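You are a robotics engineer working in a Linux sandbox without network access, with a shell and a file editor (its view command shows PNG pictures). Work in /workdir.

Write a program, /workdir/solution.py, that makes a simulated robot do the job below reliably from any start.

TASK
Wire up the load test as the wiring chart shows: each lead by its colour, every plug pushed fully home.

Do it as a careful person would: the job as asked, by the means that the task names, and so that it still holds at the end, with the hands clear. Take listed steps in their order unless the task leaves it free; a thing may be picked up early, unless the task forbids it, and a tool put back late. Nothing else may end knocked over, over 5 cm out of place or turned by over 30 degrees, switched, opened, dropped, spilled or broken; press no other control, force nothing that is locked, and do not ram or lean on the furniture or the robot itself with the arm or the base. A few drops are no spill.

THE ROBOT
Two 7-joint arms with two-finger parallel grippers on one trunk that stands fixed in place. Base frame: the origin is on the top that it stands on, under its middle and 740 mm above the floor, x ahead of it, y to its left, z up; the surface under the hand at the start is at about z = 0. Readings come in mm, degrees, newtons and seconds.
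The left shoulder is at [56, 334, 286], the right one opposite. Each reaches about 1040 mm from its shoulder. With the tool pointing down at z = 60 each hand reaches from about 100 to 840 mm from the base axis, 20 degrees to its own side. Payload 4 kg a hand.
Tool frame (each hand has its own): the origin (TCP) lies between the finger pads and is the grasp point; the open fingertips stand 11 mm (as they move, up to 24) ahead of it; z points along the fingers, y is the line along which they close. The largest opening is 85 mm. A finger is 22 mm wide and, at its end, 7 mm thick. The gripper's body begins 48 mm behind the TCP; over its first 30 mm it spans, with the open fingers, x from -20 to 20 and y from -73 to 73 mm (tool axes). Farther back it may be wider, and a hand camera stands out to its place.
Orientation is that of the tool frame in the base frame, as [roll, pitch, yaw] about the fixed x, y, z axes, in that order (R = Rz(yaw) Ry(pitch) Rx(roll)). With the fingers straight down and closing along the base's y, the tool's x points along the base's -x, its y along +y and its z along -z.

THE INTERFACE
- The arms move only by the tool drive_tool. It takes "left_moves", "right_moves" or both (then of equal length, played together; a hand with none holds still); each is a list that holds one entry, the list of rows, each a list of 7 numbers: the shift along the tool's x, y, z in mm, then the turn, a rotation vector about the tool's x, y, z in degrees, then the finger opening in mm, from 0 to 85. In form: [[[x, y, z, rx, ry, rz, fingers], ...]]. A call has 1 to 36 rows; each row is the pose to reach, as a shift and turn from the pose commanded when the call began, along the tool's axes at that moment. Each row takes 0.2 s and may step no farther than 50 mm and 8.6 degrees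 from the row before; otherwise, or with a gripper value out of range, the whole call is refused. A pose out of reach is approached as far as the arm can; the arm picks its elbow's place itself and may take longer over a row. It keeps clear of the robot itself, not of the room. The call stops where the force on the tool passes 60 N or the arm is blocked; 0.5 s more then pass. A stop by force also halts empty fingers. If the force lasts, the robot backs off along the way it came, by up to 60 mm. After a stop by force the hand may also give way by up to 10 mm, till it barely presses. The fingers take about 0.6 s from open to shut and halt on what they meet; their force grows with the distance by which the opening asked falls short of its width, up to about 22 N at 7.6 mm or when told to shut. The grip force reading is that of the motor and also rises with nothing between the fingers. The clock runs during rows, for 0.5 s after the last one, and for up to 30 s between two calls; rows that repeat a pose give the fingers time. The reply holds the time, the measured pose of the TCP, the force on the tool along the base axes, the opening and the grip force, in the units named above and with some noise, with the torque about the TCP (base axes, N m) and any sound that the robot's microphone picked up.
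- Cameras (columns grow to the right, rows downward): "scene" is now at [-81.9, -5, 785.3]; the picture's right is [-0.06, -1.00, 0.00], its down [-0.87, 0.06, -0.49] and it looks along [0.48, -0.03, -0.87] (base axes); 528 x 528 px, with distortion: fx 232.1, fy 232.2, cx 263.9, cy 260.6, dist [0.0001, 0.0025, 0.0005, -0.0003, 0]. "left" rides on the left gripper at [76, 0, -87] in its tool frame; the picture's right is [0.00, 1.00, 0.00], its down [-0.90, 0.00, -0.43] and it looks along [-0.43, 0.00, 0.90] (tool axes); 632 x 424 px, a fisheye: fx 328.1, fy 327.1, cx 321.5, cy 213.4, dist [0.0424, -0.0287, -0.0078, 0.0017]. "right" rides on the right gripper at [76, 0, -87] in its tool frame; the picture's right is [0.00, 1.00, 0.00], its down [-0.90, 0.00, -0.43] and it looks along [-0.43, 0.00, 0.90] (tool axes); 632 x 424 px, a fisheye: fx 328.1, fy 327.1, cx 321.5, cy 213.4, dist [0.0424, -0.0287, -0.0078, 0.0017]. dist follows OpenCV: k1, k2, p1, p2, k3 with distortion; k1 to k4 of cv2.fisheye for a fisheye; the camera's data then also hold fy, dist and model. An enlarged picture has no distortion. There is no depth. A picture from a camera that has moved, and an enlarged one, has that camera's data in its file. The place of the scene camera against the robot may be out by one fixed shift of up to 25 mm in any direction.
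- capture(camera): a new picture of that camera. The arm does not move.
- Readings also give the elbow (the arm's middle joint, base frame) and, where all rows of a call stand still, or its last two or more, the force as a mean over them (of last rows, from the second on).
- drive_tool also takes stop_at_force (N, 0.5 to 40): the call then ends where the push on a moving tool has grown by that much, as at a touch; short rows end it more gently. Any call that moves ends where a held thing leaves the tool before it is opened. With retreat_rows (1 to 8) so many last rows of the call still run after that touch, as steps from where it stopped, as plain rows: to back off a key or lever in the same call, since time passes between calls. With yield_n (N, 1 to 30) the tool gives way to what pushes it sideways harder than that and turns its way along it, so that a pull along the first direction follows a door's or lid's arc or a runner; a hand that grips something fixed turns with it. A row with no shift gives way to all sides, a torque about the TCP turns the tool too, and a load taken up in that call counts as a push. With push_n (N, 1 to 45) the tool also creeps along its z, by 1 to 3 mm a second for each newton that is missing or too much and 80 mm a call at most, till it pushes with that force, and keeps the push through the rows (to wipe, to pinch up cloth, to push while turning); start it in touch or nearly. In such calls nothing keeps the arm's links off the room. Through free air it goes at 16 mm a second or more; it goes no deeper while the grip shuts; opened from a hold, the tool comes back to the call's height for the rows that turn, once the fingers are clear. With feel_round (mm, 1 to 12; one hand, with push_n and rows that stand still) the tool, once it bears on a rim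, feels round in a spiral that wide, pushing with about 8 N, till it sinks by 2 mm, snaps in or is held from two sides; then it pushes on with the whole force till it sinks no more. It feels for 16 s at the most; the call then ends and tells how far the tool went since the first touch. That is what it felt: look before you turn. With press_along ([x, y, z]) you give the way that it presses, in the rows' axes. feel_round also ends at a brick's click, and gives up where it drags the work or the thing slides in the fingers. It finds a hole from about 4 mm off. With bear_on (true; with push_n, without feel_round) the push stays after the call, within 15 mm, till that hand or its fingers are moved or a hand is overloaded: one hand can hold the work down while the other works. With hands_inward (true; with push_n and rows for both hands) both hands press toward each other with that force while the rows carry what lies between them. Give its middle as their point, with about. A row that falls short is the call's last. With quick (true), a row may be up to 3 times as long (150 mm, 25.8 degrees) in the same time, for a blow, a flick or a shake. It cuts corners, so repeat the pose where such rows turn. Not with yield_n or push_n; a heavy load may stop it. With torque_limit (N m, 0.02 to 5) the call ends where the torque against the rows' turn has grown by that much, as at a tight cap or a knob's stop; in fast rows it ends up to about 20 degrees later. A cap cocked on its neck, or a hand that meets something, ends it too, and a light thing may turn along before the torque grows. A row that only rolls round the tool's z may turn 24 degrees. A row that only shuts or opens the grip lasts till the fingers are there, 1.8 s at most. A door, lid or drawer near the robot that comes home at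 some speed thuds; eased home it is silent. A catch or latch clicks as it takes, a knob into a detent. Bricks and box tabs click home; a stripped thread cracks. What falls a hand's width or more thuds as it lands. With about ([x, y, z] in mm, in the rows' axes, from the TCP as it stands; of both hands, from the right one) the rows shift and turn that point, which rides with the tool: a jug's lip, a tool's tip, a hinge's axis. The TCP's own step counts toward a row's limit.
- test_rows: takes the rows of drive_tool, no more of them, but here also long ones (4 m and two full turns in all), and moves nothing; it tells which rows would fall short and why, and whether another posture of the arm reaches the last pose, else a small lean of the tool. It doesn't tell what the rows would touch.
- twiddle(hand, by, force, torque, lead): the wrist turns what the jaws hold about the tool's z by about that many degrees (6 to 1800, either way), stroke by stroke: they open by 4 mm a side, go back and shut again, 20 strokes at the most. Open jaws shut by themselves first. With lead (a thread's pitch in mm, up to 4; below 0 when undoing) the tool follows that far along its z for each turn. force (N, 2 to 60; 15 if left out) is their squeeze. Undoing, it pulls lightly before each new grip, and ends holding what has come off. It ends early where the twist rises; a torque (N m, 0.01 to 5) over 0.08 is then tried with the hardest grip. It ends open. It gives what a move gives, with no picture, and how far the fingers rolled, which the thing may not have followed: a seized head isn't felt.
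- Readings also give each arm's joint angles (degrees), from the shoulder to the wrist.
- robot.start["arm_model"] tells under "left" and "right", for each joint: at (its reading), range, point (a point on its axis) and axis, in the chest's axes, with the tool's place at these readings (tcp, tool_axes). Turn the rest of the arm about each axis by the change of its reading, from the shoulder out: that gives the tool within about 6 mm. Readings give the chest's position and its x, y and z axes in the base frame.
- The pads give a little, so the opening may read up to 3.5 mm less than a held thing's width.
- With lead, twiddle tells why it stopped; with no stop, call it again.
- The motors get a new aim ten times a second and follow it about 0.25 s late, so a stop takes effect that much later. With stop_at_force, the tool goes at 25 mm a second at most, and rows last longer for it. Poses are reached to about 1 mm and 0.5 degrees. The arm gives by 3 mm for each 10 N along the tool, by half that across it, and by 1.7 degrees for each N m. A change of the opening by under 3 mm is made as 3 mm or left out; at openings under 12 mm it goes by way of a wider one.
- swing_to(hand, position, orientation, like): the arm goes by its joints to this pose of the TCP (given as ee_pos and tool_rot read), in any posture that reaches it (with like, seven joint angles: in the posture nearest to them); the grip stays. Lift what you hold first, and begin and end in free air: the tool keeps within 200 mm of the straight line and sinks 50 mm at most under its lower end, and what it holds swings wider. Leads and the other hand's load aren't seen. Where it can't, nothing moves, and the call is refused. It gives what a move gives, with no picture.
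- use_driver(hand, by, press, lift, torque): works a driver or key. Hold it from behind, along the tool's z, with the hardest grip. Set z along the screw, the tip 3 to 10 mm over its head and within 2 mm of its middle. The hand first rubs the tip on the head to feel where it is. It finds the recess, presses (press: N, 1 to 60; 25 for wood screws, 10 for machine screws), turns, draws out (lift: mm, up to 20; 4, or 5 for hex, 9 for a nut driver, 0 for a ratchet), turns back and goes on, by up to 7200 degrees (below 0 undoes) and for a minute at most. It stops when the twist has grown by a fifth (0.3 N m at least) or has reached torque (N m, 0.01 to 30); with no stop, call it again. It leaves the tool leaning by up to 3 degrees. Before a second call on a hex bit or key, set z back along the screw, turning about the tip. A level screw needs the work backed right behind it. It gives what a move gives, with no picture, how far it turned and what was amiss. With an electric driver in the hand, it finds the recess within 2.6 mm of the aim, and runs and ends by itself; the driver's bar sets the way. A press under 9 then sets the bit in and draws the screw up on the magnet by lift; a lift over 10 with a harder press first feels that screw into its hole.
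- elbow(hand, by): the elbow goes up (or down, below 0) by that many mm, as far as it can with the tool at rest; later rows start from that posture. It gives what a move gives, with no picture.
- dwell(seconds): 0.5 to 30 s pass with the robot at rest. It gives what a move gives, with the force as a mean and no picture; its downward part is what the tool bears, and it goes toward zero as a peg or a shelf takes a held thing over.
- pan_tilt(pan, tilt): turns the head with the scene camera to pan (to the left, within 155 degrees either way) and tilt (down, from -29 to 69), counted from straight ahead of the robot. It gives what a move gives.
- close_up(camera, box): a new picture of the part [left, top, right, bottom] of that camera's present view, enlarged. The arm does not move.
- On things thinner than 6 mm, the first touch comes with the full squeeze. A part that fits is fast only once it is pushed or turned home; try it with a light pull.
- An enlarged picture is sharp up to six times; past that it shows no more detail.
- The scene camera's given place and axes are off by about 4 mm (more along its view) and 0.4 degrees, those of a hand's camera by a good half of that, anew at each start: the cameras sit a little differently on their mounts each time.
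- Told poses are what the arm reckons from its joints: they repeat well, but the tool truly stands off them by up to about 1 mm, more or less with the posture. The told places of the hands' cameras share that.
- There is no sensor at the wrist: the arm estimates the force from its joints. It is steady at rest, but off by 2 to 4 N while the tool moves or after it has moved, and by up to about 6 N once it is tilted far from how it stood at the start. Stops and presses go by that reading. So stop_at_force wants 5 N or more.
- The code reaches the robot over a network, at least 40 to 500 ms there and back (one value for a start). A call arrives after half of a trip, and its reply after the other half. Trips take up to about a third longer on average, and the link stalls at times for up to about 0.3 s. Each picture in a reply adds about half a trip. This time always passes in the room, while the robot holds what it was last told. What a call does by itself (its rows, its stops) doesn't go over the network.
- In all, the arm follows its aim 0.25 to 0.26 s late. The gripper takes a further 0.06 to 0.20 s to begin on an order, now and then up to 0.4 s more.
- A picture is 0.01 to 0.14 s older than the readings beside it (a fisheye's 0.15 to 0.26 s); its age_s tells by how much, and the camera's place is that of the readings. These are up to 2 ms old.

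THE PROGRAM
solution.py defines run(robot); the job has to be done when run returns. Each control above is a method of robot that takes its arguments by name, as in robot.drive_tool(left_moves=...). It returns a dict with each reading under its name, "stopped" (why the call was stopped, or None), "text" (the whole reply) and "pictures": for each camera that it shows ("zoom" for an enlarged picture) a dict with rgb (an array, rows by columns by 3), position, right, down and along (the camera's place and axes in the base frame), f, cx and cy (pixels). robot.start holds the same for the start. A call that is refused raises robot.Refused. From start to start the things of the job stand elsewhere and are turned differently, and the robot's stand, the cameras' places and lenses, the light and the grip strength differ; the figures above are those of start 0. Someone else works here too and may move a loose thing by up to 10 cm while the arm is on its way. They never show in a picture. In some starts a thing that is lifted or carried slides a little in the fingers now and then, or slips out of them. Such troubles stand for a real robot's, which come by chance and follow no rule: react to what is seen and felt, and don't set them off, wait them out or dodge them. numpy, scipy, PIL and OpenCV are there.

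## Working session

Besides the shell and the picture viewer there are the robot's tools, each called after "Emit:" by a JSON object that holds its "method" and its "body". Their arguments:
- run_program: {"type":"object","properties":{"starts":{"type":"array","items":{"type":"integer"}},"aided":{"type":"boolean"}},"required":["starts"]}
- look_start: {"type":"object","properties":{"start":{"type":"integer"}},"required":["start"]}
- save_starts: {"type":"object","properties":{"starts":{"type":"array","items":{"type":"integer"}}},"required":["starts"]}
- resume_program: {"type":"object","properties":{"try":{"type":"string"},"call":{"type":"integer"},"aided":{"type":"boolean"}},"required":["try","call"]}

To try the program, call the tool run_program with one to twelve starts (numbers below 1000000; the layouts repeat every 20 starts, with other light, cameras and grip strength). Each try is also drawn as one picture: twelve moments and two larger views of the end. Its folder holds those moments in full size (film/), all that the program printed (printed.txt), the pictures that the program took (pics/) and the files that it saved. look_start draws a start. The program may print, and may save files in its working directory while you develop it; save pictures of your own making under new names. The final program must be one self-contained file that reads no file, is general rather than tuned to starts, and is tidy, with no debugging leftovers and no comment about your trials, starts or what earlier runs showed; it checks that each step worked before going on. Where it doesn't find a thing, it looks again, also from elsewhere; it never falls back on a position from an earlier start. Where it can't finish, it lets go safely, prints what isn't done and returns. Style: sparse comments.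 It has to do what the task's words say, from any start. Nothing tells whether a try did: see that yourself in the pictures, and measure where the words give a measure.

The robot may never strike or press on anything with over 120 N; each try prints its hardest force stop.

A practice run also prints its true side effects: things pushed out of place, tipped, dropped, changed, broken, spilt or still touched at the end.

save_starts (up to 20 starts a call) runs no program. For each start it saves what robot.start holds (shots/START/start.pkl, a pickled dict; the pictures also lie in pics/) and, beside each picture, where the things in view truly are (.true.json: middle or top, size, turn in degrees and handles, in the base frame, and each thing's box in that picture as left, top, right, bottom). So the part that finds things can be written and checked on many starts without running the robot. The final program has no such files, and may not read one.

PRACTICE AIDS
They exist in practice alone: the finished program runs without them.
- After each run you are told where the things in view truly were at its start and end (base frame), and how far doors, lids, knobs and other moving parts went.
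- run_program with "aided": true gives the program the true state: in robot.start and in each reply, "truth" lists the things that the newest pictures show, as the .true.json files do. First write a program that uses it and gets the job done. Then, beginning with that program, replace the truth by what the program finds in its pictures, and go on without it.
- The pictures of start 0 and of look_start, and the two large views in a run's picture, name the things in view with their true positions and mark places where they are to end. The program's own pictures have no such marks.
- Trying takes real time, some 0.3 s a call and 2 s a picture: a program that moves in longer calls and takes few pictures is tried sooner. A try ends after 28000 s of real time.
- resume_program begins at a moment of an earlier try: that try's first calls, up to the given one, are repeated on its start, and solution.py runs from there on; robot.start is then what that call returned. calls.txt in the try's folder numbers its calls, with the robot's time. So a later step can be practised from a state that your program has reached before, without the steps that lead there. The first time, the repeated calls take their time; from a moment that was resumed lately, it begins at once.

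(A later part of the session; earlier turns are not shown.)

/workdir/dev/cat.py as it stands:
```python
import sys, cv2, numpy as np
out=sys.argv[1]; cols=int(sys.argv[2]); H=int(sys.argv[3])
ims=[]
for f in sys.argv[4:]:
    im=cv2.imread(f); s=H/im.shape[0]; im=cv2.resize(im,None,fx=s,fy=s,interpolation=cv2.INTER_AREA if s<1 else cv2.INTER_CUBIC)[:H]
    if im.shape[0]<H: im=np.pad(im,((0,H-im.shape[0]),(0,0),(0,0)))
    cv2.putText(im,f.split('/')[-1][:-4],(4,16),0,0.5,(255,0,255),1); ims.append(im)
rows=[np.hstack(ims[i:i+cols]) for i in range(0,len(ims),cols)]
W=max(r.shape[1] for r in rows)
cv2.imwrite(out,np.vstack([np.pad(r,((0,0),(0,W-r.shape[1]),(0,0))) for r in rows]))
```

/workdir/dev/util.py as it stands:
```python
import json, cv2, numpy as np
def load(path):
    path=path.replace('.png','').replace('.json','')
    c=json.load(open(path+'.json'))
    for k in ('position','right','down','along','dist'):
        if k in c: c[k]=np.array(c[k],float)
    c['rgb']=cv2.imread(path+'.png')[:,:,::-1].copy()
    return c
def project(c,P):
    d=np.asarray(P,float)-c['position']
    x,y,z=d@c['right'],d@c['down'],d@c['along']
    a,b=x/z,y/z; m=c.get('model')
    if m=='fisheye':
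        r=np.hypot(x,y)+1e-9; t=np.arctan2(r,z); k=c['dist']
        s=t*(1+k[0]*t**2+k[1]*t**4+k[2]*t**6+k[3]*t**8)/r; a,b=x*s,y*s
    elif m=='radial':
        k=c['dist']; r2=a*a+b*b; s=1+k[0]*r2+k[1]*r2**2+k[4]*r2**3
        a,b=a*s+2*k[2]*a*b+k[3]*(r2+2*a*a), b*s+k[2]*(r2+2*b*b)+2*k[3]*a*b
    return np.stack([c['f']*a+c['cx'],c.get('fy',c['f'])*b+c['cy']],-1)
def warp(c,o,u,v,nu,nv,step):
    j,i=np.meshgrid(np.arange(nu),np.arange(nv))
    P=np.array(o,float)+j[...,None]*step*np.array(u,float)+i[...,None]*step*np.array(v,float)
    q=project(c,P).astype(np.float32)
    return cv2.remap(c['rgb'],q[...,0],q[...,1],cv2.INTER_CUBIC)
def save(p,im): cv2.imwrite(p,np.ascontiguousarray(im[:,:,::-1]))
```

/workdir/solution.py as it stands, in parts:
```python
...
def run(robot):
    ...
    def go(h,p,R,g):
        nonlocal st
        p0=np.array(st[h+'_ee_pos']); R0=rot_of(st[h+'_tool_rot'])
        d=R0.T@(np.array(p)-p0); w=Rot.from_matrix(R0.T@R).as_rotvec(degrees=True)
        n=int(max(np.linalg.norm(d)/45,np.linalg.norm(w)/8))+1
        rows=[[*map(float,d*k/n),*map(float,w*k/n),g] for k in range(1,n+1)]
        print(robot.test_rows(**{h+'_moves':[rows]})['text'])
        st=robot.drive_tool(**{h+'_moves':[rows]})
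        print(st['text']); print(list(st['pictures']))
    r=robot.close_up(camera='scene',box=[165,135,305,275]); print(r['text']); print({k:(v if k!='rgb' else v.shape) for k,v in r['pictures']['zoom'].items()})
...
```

View /workdir/dev/v.png

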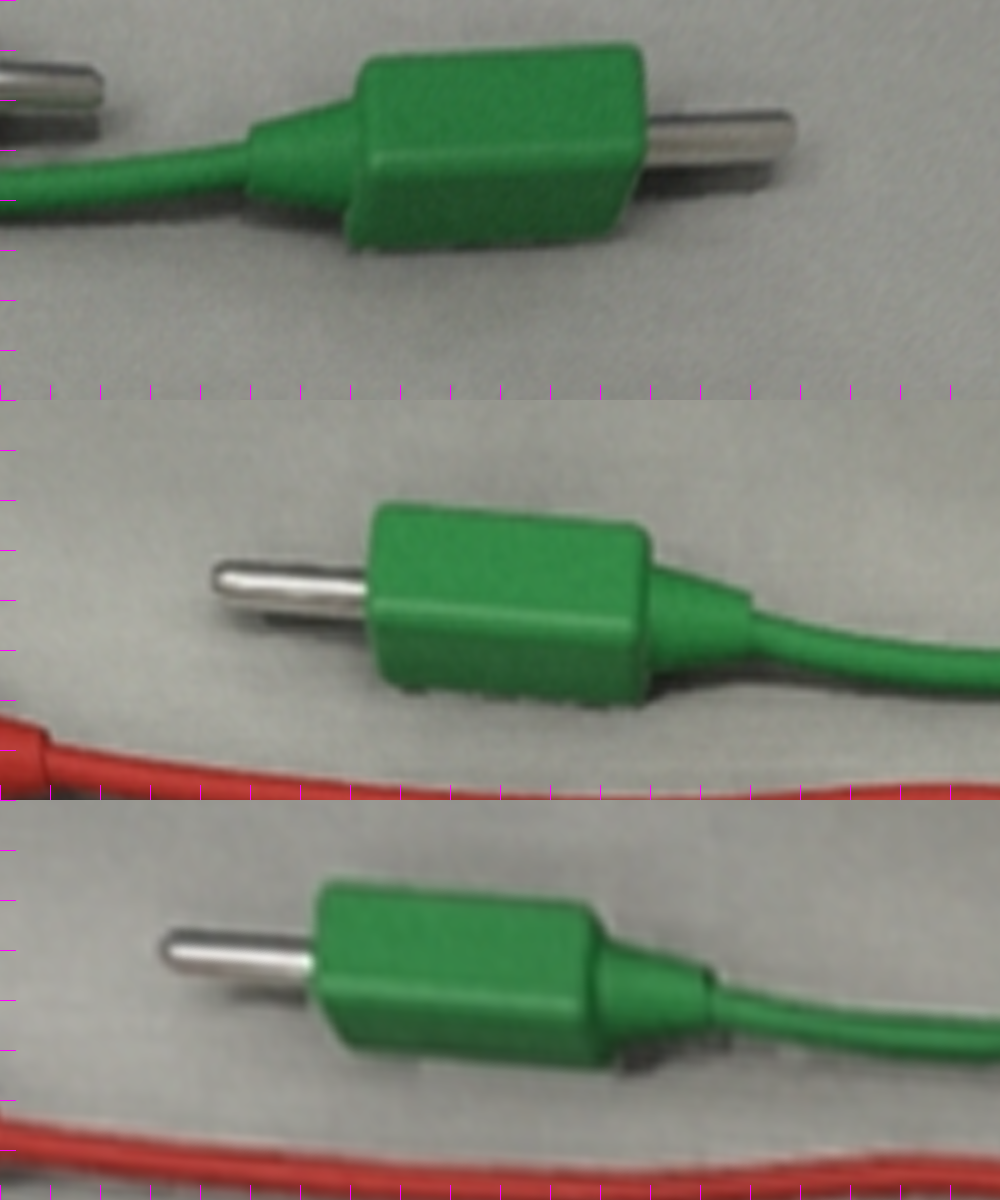

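```bash
cd /workdir; cat > dev/exp1.py <<'E'
import numpy as np, pickle, os, time
from scipy.spatial.transform import Rotation as Rot, Slerp
UP=np.array([0,0,1.])
def rot_of(rpy): return Rot.from_euler('xyz', rpy, degrees=True).as_matrix()
def Rz(a): return Rot.from_euler('z',a,degrees=True).as_matrix()
def Rx(a): return Rot.from_euler('x',a,degrees=True).as_matrix()
def tool(head, tilt, roll=0):
    t=np.radians(tilt)
    z=np.array([np.sin(t),0,-np.cos(t)]); x=np.array([-np.cos(t),0,-np.sin(t)])
    return Rz(head)@Rx(roll)@np.column_stack([x,np.cross(z,x),z])
class B:
    def __init__(s,robot): s.r=robot; s.st=robot.start; s.t0=time.time()
    def pose(s,h): return np.array(s.st[h+'_ee_pos']),rot_of(s.st[h+'_tool_rot'])
    def go(s,h,p,R,g,v=40,w=8,hold=1,tag='',**kw):
        p0,R0=s.pose(h)
        d=R0.T@(np.array(p)-p0); rv=Rot.from_matrix(R0.T@R).as_rotvec(degrees=True)
        n=int(max(np.linalg.norm(d)/v,np.linalg.norm(rv)/w))+1
        rows=[[*map(float,d*k/n),*map(float,rv*k/n),g] for k in range(1,n+1)]
        rows+=[rows[-1]]*hold
        s.st=s.r.drive_tool(**{h+'_moves':[rows]},**kw); s.rep(h,tag,p)
    def rep(s,h,tag,p=None):
        t=s.st; extra=[l for l in t['text'].split('\n') if not l.startswith(('clock','left_','right_','chest','head','left joints','right joints'))]
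        print(f"{t['clock']:.1f} [{time.time()-s.t0:.0f}] {tag} {h} want",None if p is None else np.round(p,1),'at',t[h+'_ee_pos'],t[h+'_tool_rot'],'F',t[h+'_wrist_force'],'gap',t[h+'_finger_gap'],t[h+'_grip_force'],'q',t[h+'_joint angles'],t['stopped'],extra,flush=True)
    def plugs(s,c):
        T=s.r.capture(camera='scene')['truth']
        if isinstance(T,dict): T=T['things']
        print([(t['name'],t['centre']) for t in T if 'lead' not in t['name']])
        ends=[np.array(x) for t in T if t['name']==c+' test lead' for x in t['corners']]
        out=[]
        for t in T:
            if t['name']==c+' plug':
                p=np.array(t['centre']); e=min(ends,key=lambda e:abs(np.linalg.norm(e-p)-25))
                a=np.degrees(np.arctan2(*(p-e)[1::-1])); out.append((p-3*Rz(a)[:,0],a))
        return out
def job(b,h,plug,sock,tilt,roll=0):
    c,a=plug; c=np.array([c[0],c[1],6.])
    tip=np.array([-1.5,0,2+11*np.sin(np.radians(tilt))-6]); off=tip-24*tool(0,tilt)[:,2]
    R=tool(a,tilt); p=c+Rz(a)@off
    b.go(h,p+[0,0,90],R,28,tag='over')
    b.r.capture(camera=h)
    b.go(h,p+[0,0,25],R,28,tag='near')
    b.go(h,p,R,28,v=10,tag='down')
    b.go(h,p,R,0,tag='shut')
    b.r.close_up(camera=h,box=[240,230,400,390])
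    b.go(h,p+[0,0,50],R,0,v=20,tag='lift')
    b.r.close_up(camera=h,box=[240,230,400,390])
    R=tool(0,tilt,roll); home=np.array(sock)-[14,0,0]+Rx(roll)@off
    b.go(h,home+[-50,0,20],R,0,v=30,w=6,tag='carry')
    b.go(h,home+[-22,0,0],R,0,v=15,tag='pre')
    b.go(h,home+[-22,0,0],R,0,v=15,tag='pre')
    b.r.close_up(camera=h,box=[240,230,400,390]); b.r.capture(camera=h)
    for k in range(8):
        b.go(h,b.pose(h)[0]+[3.5,0,0],R,0,v=2,hold=2,tag='in')
        if b.st[h+'_wrist_force'][0]<-28: break
    b.r.close_up(camera=h,box=[240,230,400,390])
    b.go(h,b.pose(h)[0],b.pose(h)[1],22,tag='open',hold=2)
    b.go(h,home+[-10,0,0]-60*R[:,2],R,22,v=20,tag='away')
    b.r.capture(camera=h)
def run(robot):
    b=B(robot)
    b.go('left',[420,420,500],tool(0,0),60,tag='park')
    P=b.plugs('red'); print(P)
    job(b,'right',max(P,key=lambda q:q[0][1]),[368,309,36],18)
    b.go('right',[380,0,300],tool(0,0),60,tag='park')
    b.go('right',[420,-400,500],tool(0,0),60,tag='park')
    robot.close_up(camera='scene',box=[150,200,350,350])
    P=b.plugs('red'); print(P)
    b.go('left',[380,0,300],tool(0,0),60,tag='unpark')
    job(b,'left',min(P,key=lambda q:q[0][1]),[368,177,36],18,10)
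    b.go('left',[420,100,300],tool(0,0),60,tag='park')
    b.go('left',[420,420,500],tool(0,0),60,tag='park')
    robot.close_up(camera='scene',box=[150,200,350,350])
    P=b.plugs('red'); print(P)
E
cp dev/exp1.py solution.py
```

```text
(no output)
```

Emit:
{"method": "run_program", "body": {"starts": [0], "aided": true}}

```text
start 0: the program ran to its end; ended at 75 s after 61 calls; force stops 0; side effects: none; picture: runs/004_start0/film.png
truly, at the start (base frame, mm): red test lead middle [301.0, 82.0, 3.0]; red plug middle [312.0, 297.0, 6.0], turned 144.0 degrees; red plug middle [299.0, -133.0, 6.0], turned -93.0 degrees; black test lead middle [175.0, 86.0, 3.0]; black plug middle [144.0, 297.0, 6.0], turned -158.0 degrees; black plug middle [229.0, -122.0, 6.0], turned -49.0 degrees; yellow test lead middle [161.0, -71.0, 2.0]; yellow plug middle [119.0, 138.0, 6.0], turned -148.0 degrees; yellow plug middle [207.0, -279.0, 6.0], turned -84.0 degrees; green test lead middle [310.0, 12.0, 2.0]; green plug middle [326.0, 226.0, 6.0], turned 62.0 degrees; green plug middle [291.0, -201.0, 6.0], turned -161.0 degrees; blue test lead middle [207.0, 27.0, 3.0]; blue plug middle [264.0, 233.0, 6.0], turned 45.0 degrees; blue plug middle [143.0, -178.0, 6.0], turned -108.0 degrees; dummy load middle [423.0, -235.0, 55.0], turned -90.0 degrees
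truly, at the end (base frame, mm): red test lead middle [259.0, 201.0, 18.0]; red plug middle [352.0, 310.0, 36.0], turned 36.0 degrees; red plug middle [358.0, 175.0, 36.0], turned -87.0 degrees; black test lead middle [175.0, 86.0, 3.0]; black plug middle [144.0, 297.0, 6.0], turned -163.0 degrees; black plug middle [229.0, -122.0, 6.0], turned -49.0 degrees; yellow test lead middle [161.0, -71.0, 2.0]; yellow plug middle [119.0, 138.0, 6.0], turned -141.0 degrees; yellow plug middle [207.0, -279.0, 6.0], turned -61.0 degrees; green test lead middle [310.0, 14.0, 2.0]; green plug middle [326.0, 228.0, 6.0], turned 87.0 degrees; green plug middle [291.0, -200.0, 6.0], turned 41.0 degrees; blue test lead middle [200.0, 29.0, 3.0]; blue plug middle [236.0, 240.0, 6.0], turned 16.0 degrees; blue plug middle [143.0, -177.0, 6.0], turned -100.0 degrees
.1, 80.8, 47.3, 51.2] None []
58.1 [124] in left want [330.  173.3  58.2] at [329.1, 172.7, 58.3] [169.7, 17.8, 176.9] F [-3.3, 0.3, 0.1] gap 11.9 21.9 q [17.0, 38.1, -45.4, 137.6, 80.5, 47.2, 51.9] None []
59.5 [127] in left want [332.6 172.7  58.3] at [331.8, 171.6, 58.9] [169.8, 17.8, 176.7] F [-5.2, -0.4, 1.7] gap 11.9 22.2 q [16.6, 38.0, -45.3, 137.2, 80.4, 47.1, 52.7] None []
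60.9 [130] in left want [335.3 171.6  58.9] at [333.0, 171.4, 58.9] [169.5, 17.7, 176.8] F [-9.3, -1.4, 3.0] gap 11.9 21.7 q [16.6, 38.2, -45.3, 136.7, 79.7, 47.3, 53.5] None []
62.2 [133] in left want [336.5 171.4  58.9] at [337.6, 171.5, 58.6] [169.5, 17.7, 176.8] F [-8.5, -2.2, 2.3] gap 11.9 22.1 q [16.0, 38.2, -45.1, 136.2, 79.6, 47.3, 54.6] None []
63.6 [135] in left want [341.1 171.5  58.6] at [339.3, 171.5, 58.7] [169.5, 17.5, 176.8] F [-12.8, -2.6, 4.0] gap 11.9 21.7 q [15.7, 38.2, -45.2, 135.9, 79.3, 47.2, 55.4] None []
65.0 [137] in left want [342.8 171.5  58.7] at [340.3, 171.4, 58.7] [169.4, 17.2, 176.7] F [-17.0, -1.4, 5.8] gap 11.9 21.5 q [15.3, 38.3, -45.2, 135.5, 78.8, 47.1, 56.4] None []
66.3 [139] in left want [343.8 171.4  58.7] at [345.1, 171.8, 58.2] [169.3, 17.9, 176.6] F [-13.2, -1.2, 2.1] gap 11.9 21.9 q [15.4, 38.5, -44.7, 135.5, 80.1, 47.3, 55.7] None ['heard: snap']
68.2 [143] open left want [345.1 171.8  58.2] at [345.1, 171.7, 58.2] [169.4, 17.9, 176.6] F [-1.9, 1.4, 0.0] gap 22.1 0.1 q [15.5, 38.5, -44.6, 135.5, 80.2, 47.2, 55.6] None []
69.8 [144] away left want [316.5 163.2 114.1] at [321.6, 164.4, 113.5] [169.4, 18.4, 177.1] F [-1.7, 1.7, 0.3] gap 22.1 0.0 q [13.2, 28.6, -52.4, 134.1, 64.1, 49.9, 66.3] None []
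71.9 [147] park left want [420 100 300] at [420.4, 100.1, 299.4] [180.0, -0.4, 179.9] F [0.8, 0.7, 0.5] gap 59.8 0.1 q [-11.0, 35.5, -75.5, 85.7, 34.1, 85.3, 115.4] None []
74.9 [149] park left want [420 420 500] at [418.9, 419.0, 501.9] [179.8, 0.2, -179.8] F [0.4, 1.2, 0.0] gap 59.8 0.0 q [-57.3, 27.6, -88.7, 57.5, 31.9, 117.7, 164.7] None []
[('red plug', [352.0, 310.0, 36.0]), ('red plug', [358.0, 175.0, 36.0]), ('black plug', [144.0, 297.0, 6.0]), ('black plug', [229.0, -122.0, 6.0]), ('yellow plug', [119.0, 138.0, 6.0]), ('yellow plug', [207.0, -279.0, 6.0]), ('green plug', [326.0, 228.0, 6.0]), ('green plug', [291.0, -200.0, 6.0]), ('blue plug', [236.0, 240.0, 6.0]), ('blue plug', [143.0, -177.0, 6.0])]
[(array([349., 310.,  36.]), np.float64(0.0)), (array([357.32858548, 177.92390194,  36.        ]), np.float64(-77.06739160326049))]
```

```bash
cd /workdir; cut -c1-260 runs/004_start0/printed.txt; P=runs/004_start0/pics; ls $P | grep png | tr '\n' ' '
```

```text
1.9 [1] park left want [420 420 500] at [420.1, 419.9, 500.2] [-179.9, 0.1, -179.9] F [-1.3, 0.4, 0.1] gap 60.5 0.0 q [-57.3, 27.7, -88.1, 57.5, 31.5, 117.4, 165.3] None []
[('red plug', [312.0, 297.0, 6.0]), ('red plug', [299.0, -133.0, 6.0]), ('black plug', [144.0, 297.0, 6.0]), ('black plug', [229.0, -122.0, 6.0]), ('yellow plug', [119.0, 138.0, 6.0]), ('yellow plug', [207.0, -279.0, 6.0]), ('green plug', [326.0, 226.0, 6.0]),
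[(array([311.76076433, 294.00955416,   6.        ]), np.float64(85.42607874009914)), (array([ 299.11990412, -130.00239712,    6.        ]), np.float64(-92.29061004263853))]
5.3 [5] over right want [311.  285.1 118.2] at [310.5, 284.9, 117.8] [179.8, 17.9, -94.6] F [-0.2, -0.3, 0.9] gap 28.6 0.1 q [40.9, 57.5, -51.9, 73.4, 48.2, 52.2, 169.6] None []
6.6 [8] near right want [311.  285.1  53.2] at [308.1, 286.7, 56.0] [-178.8, 18.1, -94.2] F [-4.0, 1.2, 7.5] gap 28.9 0.3 q [43.0, 61.0, -47.1, 76.8, 53.0, 44.6, 164.9] None []
7.9 [9] down right want [311.  285.1  28.2] at [305.1, 286.9, 29.1] [-179.2, 18.1, -93.9] F [-11.0, -1.1, 7.8] gap 28.9 0.5 q [43.5, 63.2, -45.6, 77.5, 54.5, 41.8, 164.0] None []
8.9 [11] shut right want [311.  285.1  28.2] at [306.9, 286.3, 30.0] [-179.6, 18.4, -94.3] F [-16.5, -1.4, 11.0] gap 11.9 21.8 q [43.0, 63.1, -45.8, 77.6, 54.3, 41.5, 164.0] None []
10.4 [16] lift right want [311.  285.1  78.2] at [318.0, 282.0, 70.2] [178.2, 17.4, -95.6] F [-9.0, -0.5, 0.0] gap 11.9 21.3 q [40.2, 61.6, -50.4, 74.2, 49.6, 48.3, 169.3] None []
14.3 [31] carry right want [295.1 309.   78.2] at [302.4, 307.7, 80.6] [-179.9, 17.5, -179.8] F [1.2, 0.3, 0.4] gap 11.9 21.9 q [68.9, 62.0, -21.5, 51.7, 39.0, 69.4, 86.7] None []
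15.6 [35] pre right want [323.1 309.   58.2] at [324.0, 309.3, 58.5] [179.7, 17.9, 179.6] F [0.4, -1.0, 0.8] gap 11.9 21.7 q [67.6, 64.3, -20.8, 50.9, 39.7, 67.1, 87.1] None []
16.6 [37] pre right want [323.1 309.   58.2] at [322.5, 308.7, 58.2] [-179.9, 18.2, -179.9] F [0.0, -0.4, 0.9] gap 11.9 21.8 q [67.9, 64.3, -20.7, 51.1, 39.9, 67.2, 87.2] None []
18.2 [44] in right want [326.  308.7  58.2] at [325.8, 308.9, 58.0] [180.0, 18.2, -179.9] F [-0.6, 0.3, 1.0] gap 11.9 22.1 q [67.7, 64.4, -20.7, 50.7, 39.9, 67.3, 87.5] None []
19.5 [46] in right want [329.3 308.9  58. ] at [327.8, 308.9, 58.4] [-179.9, 17.6, -179.9] F [-3.6, -0.9, 1.8] gap 11.9 21.8 q [67.2, 64.6, -21.1, 50.1, 39.5, 67.6, 88.4] None []
20.9 [49] in right want [331.3 308.9  58.4] at [327.8, 309.2, 58.3] [-179.8, 17.7, 179.9] F [-6.7, -1.6, 2.3] gap 11.9 22.2 q [67.4, 64.8, -21.0, 49.7, 39.4, 68.0, 88.3] None []
22.2 [51] in right want [331.3 309.2  58.3] at [327.9, 309.1, 58.4] [179.9, 17.5, 180.0] F [-10.8, -3.4, 3.7] gap 11.9 22.0 q [67.1, 64.6, -21.1, 50.2, 39.4, 67.5, 88.3] None []
23.6 [54] in right want [331.4 309.1  58.4] at [327.7, 309.3, 58.1] [-179.9, 18.0, -180.0] F [-14.6, -4.4, 4.3] gap 11.9 22.0 q [67.5, 64.6, -20.8, 50.1, 39.6, 67.6, 88.1] None []
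25.0 [57] in right want [331.2 309.3  58.1] at [330.7, 310.1, 59.5] [-179.9, 18.0, -180.0] F [-15.9, -4.9, 6.3] gap 11.9 21.5 q [67.3, 64.8, -20.8, 49.5, 39.6, 67.9, 88.5] None []
26.3 [60] in right want [334.2 310.1  59.5] at [340.2, 309.7, 59.3] [179.7, 18.6, -179.9] F [-8.1, -1.6, 5.0] gap 11.9 21.5 q [66.8, 64.7, -20.5, 49.8, 40.1, 67.1, 88.9] None []
27.7 [62] in right want [343.7 309.7  59.3] at [341.2, 310.3, 59.8] [180.0, 18.0, 179.8] F [-11.1, -4.0, 5.5] gap 11.9 21.8 q [66.6, 65.2, -20.8, 48.4, 39.5, 68.1, 89.6] None []
29.6 [66] open right want [341.2 310.3  59.8] at [341.1, 310.3, 59.8] [180.0, 17.9, 179.7] F [0.3, 0.4, 1.3] gap 22.1 0.1 q [66.6, 65.2, -20.9, 48.4, 39.5, 68.1, 89.5] None []
31.1 [67] away right want [316.5 309.  115.3] at [325.1, 307.2, 113.4] [179.8, 18.5, -179.8] F [0.4, 0.4, 1.0] gap 22.1 0.0 q [67.7, 60.4, -21.4, 49.2, 38.8, 72.1, 90.0] None []
34.0 [73] park right want [380   0 300] at [378.9, 0.2, 300.2] [180.0, 0.1, 179.7] F [0.1, 0.7, 1.2] gap 59.8 0.0 q [22.4, 25.4, -36.7, 80.5, 15.2, 79.0, 120.4] None []
38.2 [76] park right want [ 420 -400  500] at [422.2, -398.5, 501.9] [180.0, 0.0, -179.8] F [-0.6, 0.4, 1.4] gap 59.8 0.1 q [-49.2, 17.9, -62.1, 57.7, 17.1, 112.7, 175.3] None []
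[('red plug', [352.0, 310.0, 36.0]), ('red plug', [313.0, -63.0, 6.0]), ('black plug', [144.0, 297.0, 6.0]), ('black plug', [229.0, -122.0, 6.0]), ('yellow plug', [119.0, 138.0, 6.0]), ('yellow plug', [207.0, -279.0, 6.0]), ('green plug', [326.0, 226.0, 6.0]),
[(array([349., 310.,  36.]), np.float64(0.0)), (array([312.16, -60.12,   6.  ]), np.float64(-73.73979529168804))]
41.6 [81] unpark left want [380   0 300] at [378.3, -0.1, 299.4] [179.9, 0.1, -179.9] F [0.8, 0.1, 0.9] gap 60.5 0.2 q [9.4, 34.5, -64.8, 80.1, 31.1, 84.6, 106.9] None []
44.4 [83] over left want [309.7 -51.6 118.2] at [308.6, -51.2, 119.6] [-179.7, 18.0, 106.3] F [1.8, 0.0, 1.4] gap 28.6 0.0 q [7.5, 47.7, -70.8, 117.0, 68.6, 43.9, 138.3] None []
45.6 [86] near left want [309.7 -51.6  53.2] at [309.3, -51.1, 52.6] [179.9, 18.0, 106.2] F [1.1, -0.3, 1.7] gap 28.6 0.0 q [13.0, 53.1, -61.1, 120.3, 84.4, 38.2, 125.5] None []
47.0 [88] down left want [309.7 -51.6  28.2] at [309.5, -53.1, 29.7] [179.0, 18.2, 106.0] F [-2.4, 1.5, 6.1] gap 28.9 0.6 q [15.6, 55.2, -57.7, 121.1, 91.5, 37.4, 119.1] None []
48.0 [91] shut left want [309.7 -51.6  28.2] at [310.0, -51.2, 29.1] [-179.5, 18.0, 106.5] F [-2.2, 1.6, 8.0] gap 11.9 21.9 q [14.3, 55.7, -58.1, 120.6, 89.7, 36.6, 121.5] None []
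49.4 [97] lift left want [309.7 -51.6  78.2] at [310.8, -50.7, 76.0] [-179.5, 18.0, 106.1] F [0.7, 1.4, -0.5] gap 11.9 21.9 q [10.8, 50.9, -64.0, 119.0, 77.3, 39.1, 132.1] None []
52.9 [109] carry left want [295.1 173.1  77.9] at [295.5, 172.5, 78.5] [169.1, 17.5, 176.9] F [-1.1, -0.2, 0.1] gap 11.9 21.8 q [19.4, 33.9, -49.7, 139.4, 72.6, 48.6, 52.0] None []
54.2 [112] pre left want [323.1 173.1  57.9] at [323.0, 173.2, 57.7] [169.5, 17.9, 176.5] F [-1.7, 0.7, 0.3] gap 11.9 21.7 q [18.0, 38.1, -45.5, 138.5, 81.0, 47.4, 50.2] None []
55.2 [114] pre left want [323.1 173.1  57.9] at [323.2, 173.0, 57.9] [169.6, 17.4, 177.0] F [-1.1, 1.2, 0.5] gap 11.9 22.0 q [17.5, 38.1, -45.7, 138.0, 79.9, 47.3, 51.3] None []
56.8 [121] in left want [326.7 173.   57.9] at [326.5, 173.3, 58.2] [169.6, 17.9, 176.5] F [-1.2, 1.5, -0.5] gap 11.9 22.0 q [17.4, 38.0, -45.4, 138.1, 80.8, 47.3, 51.2] None []
58.1 [124] in left want [330.  173.3  58.2] at [329.1, 172.7, 58.3] [169.7, 17.8, 176.9] F [-3.3, 0.3, 0.1] gap 11.9 21.9 q [17.0, 38.1, -45.4, 137.6, 80.5, 47.2, 51.9] None []
59.5 [127] in left want [332.6 172.7  58.3] at [331.8, 171.6, 58.9] [169.8, 17.8, 176.7] F [-5.2, -0.4, 1.7] gap 11.9 22.2 q [16.6, 38.0, -45.3, 137.2, 80.4, 47.1, 52.7] None []
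60.9 [130] in left want [335.3 171.6  58.9] at [333.0, 171.4, 58.9] [169.5, 17.7, 176.8] F [-9.3, -1.4, 3.0] gap 11.9 21.7 q [16.6, 38.2, -45.3, 136.7, 79.7, 47.3, 53.5] None []
62.2 [133] in left want [336.5 171.4  58.9] at [337.6, 171.5, 58.6] [169.5, 17.7, 176.8] F [-8.5, -2.2, 2.3] gap 11.9 22.1 q [16.0, 38.2, -45.1, 136.2, 79.6, 47.3, 54.6] None []
63.6 [135] in left want [341.1 171.5  58.6] at [339.3, 171.5, 58.7] [169.5, 17.5, 176.8] F [-12.8, -2.6, 4.0] gap 11.9 21.7 q [15.7, 38.2, -45.2, 135.9, 79.3, 47.2, 55.4] None []
65.0 [137] in left want [342.8 171.5  58.7] at [340.3, 171.4, 58.7] [169.4, 17.2, 176.7] F [-17.0, -1.4, 5.8] gap 11.9 21.5 q [15.3, 38.3, -45.2, 135.5, 78.8, 47.1, 56.4] None []
66.3 [139] in left want [343.8 171.4  58.7] at [345.1, 171.8, 58.2] [169.3, 17.9, 176.6] F [-13.2, -1.2, 2.1] gap 11.9 21.9 q [15.4, 38.5, -44.7, 135.5, 80.1, 47.3, 55.7] None ['heard: snap']
68.2 [143] open left want [345.1 171.8  58.2] at [345.1, 171.7, 58.2] [169.4, 17.9, 176.6] F [-1.9, 1.4, 0.0] gap 22.1 0.1 q [15.5, 38.5, -44.6, 135.5, 80.2, 47.2, 55.6] None []
69.8 [144] away left want [316.5 163.2 114.1] at [321.6, 164.4, 113.5] [169.4, 18.4, 177.1] F [-1.7, 1.7, 0.3] gap 22.1 0.0 q [13.2, 28.6, -52.4, 134.1, 64.1, 49.9, 66.3] None []
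71.9 [147] park left want [420 100 300] at [420.4, 100.1, 299.4] [180.0, -0.4, 179.9] F [0.8, 0.7, 0.5] gap 59.8 0.1 q [-11.0, 35.5, -75.5, 85.7, 34.1, 85.3, 115.4] None []
74.9 [149] park left want [420 420 500] at [418.9, 419.0, 501.9] [179.8, 0.2, -179.8] F [0.4, 1.2, 0.0] gap 59.8 0.0 q [-57.3, 27.6, -88.7, 57.5, 31.9, 117.7, 164.7] None []
[('red plug', [352.0, 310.0, 36.0]), ('red plug', [358.0, 175.0, 36.0]), ('black plug', [144.0, 297.0, 6.0]), ('black plug', [229.0, -122.0, 6.0]), ('yellow plug', [119.0, 138.0, 6.0]), ('yellow plug', [207.0, -279.0, 6.0]), ('green plug', [326.0, 228.0, 6.0])
[(array([349., 310.,  36.]), np.float64(0.0)), (array([357.32858548, 177.92390194,  36.        ]), np.float64(-77.06739160326049))]
000_left.png 000_right.png 000_scene.png 002_scene.png 004_right.png 009_zoom.png 011_zoom.png 016_zoom.png 017_right.png 028_zoom.png 032_right.png 036_zoom.png 037_scene.png 041_left.png 045_zoom.png 048_zoom.png 053_zoom.png 054_left.png 065_zoom.png 068_left.png 072_zoom.png 073_scene.png 
```

```bash
cd /workdir; P=runs/004_start0/pics; python3 dev/cat.py dev/v.png 4 420 $P/004_right.png $P/009_zoom.png $P/011_zoom.png $P/016_zoom.png $P/028_zoom.png $P/032_right.png $P/036_zoom.png $P/045_zoom.png $P/053_zoom.png $P/065_zoom.png $P/068_left.png $P/072_zoom.png
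```

```text
(no output)
```

View /workdir/dev/v.png

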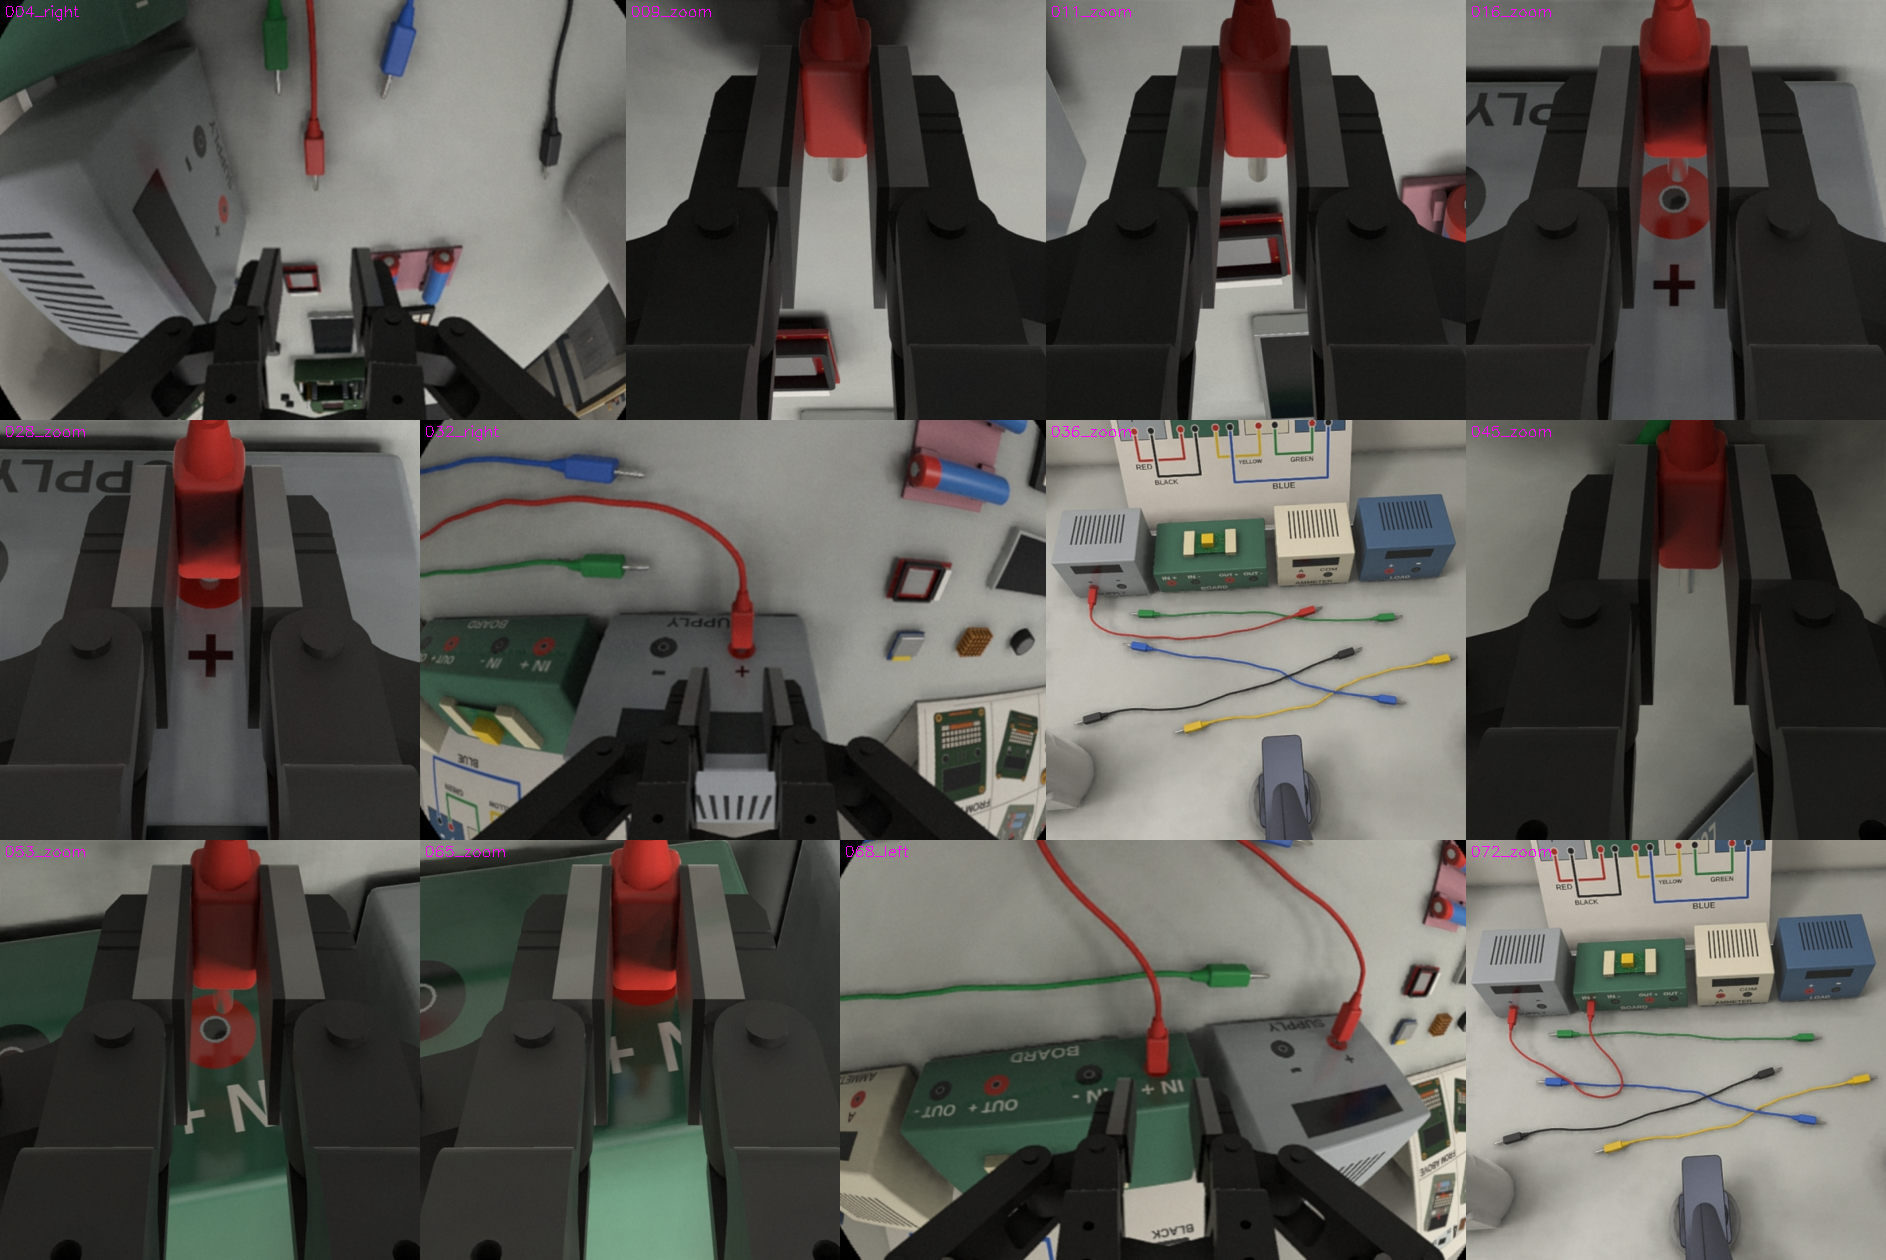

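View /workdir/runs/004_start0/film.png

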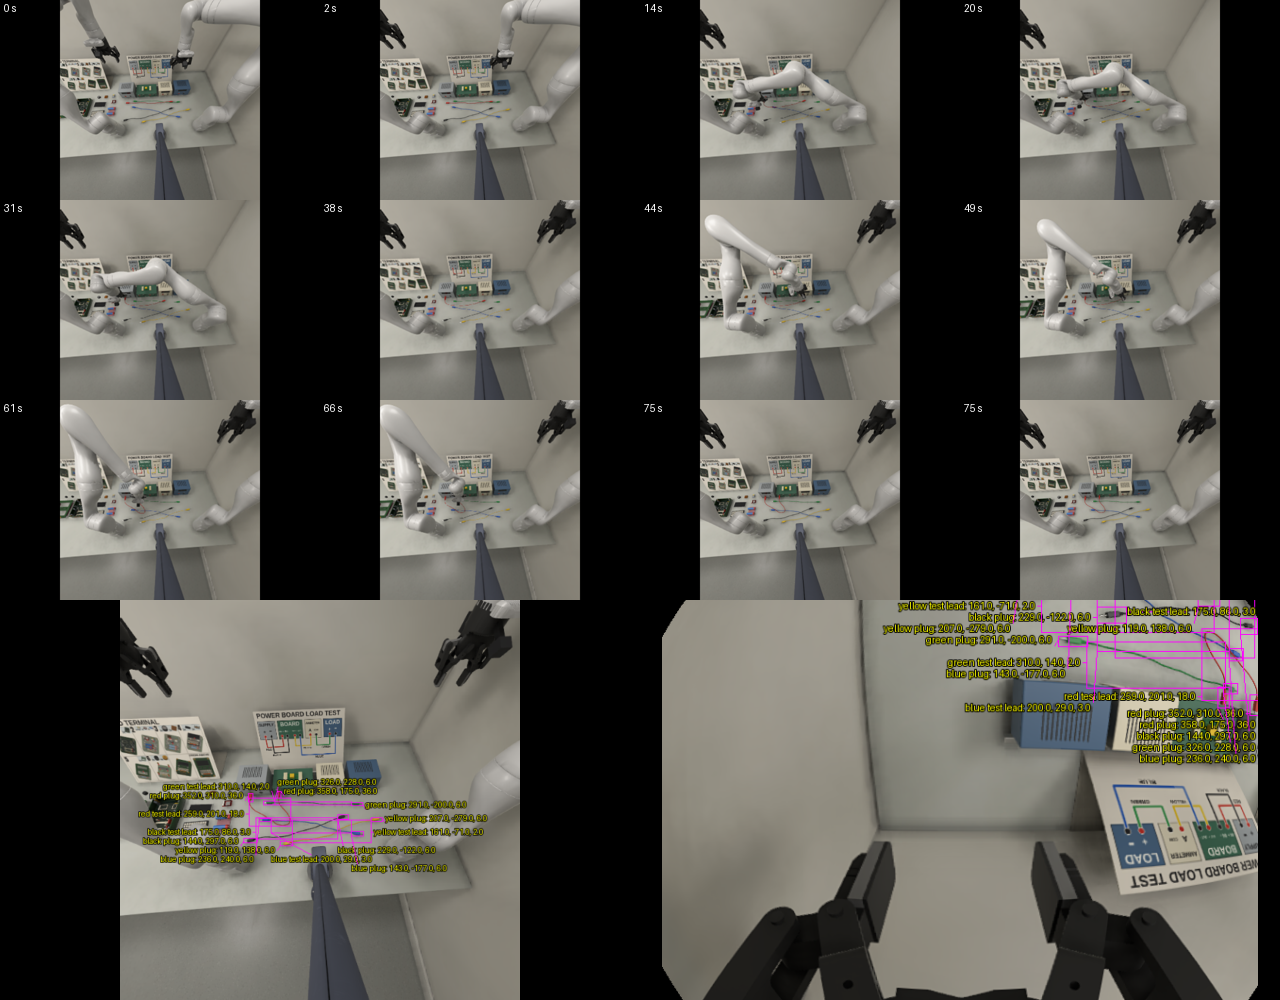

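```bash
cd /workdir; cat > dev/exp2.py <<'E'
import sys; sys.path.insert(0,'/workdir/dev')
from exp1 import *
from util import project
import json
def box(cam,pts):
    q=project(cam,np.array(pts,float)); lo,hi=q.min(0),q.max(0); c=(lo+hi)/2; s=(hi-lo).max()/2
    return [int(c[0]-s),int(c[1]-s),int(c[0]+s),int(c[1]+s)]
def both(b,T,g):
    rows={}; n=1; D={}
    for h,(p,R) in T.items():
        p0,R0=b.pose(h); d=R0.T@(np.array(p)-p0); rv=Rot.from_matrix(R0.T@R).as_rotvec(degrees=True)
        n=max(n,int(max(np.linalg.norm(d)/45,np.linalg.norm(rv)/8))+1); D[h]=d,rv
    for h,(d,rv) in D.items():
        r=[[*map(float,d*k/n),*map(float,rv*k/n),g] for k in range(1,n+1)]; rows[h+'_moves']=[r+[r[-1]]]
    b.st=b.r.drive_tool(**rows)
    for h in T: b.rep(h,'both',T[h][0]); print(b.st[h+'_elbow'])
def park(h):
    s=1 if h=='left' else -1; R=tool(-10*s,40)
    return np.array([270,390*s,780])+309.5*R[:,2],R
def run(robot):
    b=B(robot)
    json.dump(robot.start['truth'],open('truth.json','w'))
    both(b,{'left':([330,170,230],tool(0,10)),'right':([330,-120,230],tool(0,10))},85)
    for h in ('left','right'):
        robot.capture(camera=h); robot.close_up(camera=h,box=[110,0,530,420])
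    both(b,{h:park(h) for h in ('left','right')},85)
    for h in ('left','right'):
        robot.close_up(camera=h,box=[160,104,480,424])
    r=robot.capture(camera='scene'); cam=r['pictures']['scene']; json.dump(r['truth'],open('truth2.json','w'))
    robot.close_up(camera='scene',box=box(cam,[[x,y,z] for x,z in ((0,0),(480,120)) for y in (-30,440)]))
    robot.close_up(camera='scene',box=box(cam,[[x,y,z] for x,z in ((0,0),(480,120)) for y in (-460,30)]))
    robot.close_up(camera='scene',box=box(cam,[[x,y,z] for x,z in ((480,50),(600,330)) for y in (-320,300)]))
E
cp dev/exp2.py solution.py
```

```text
(no output)
```

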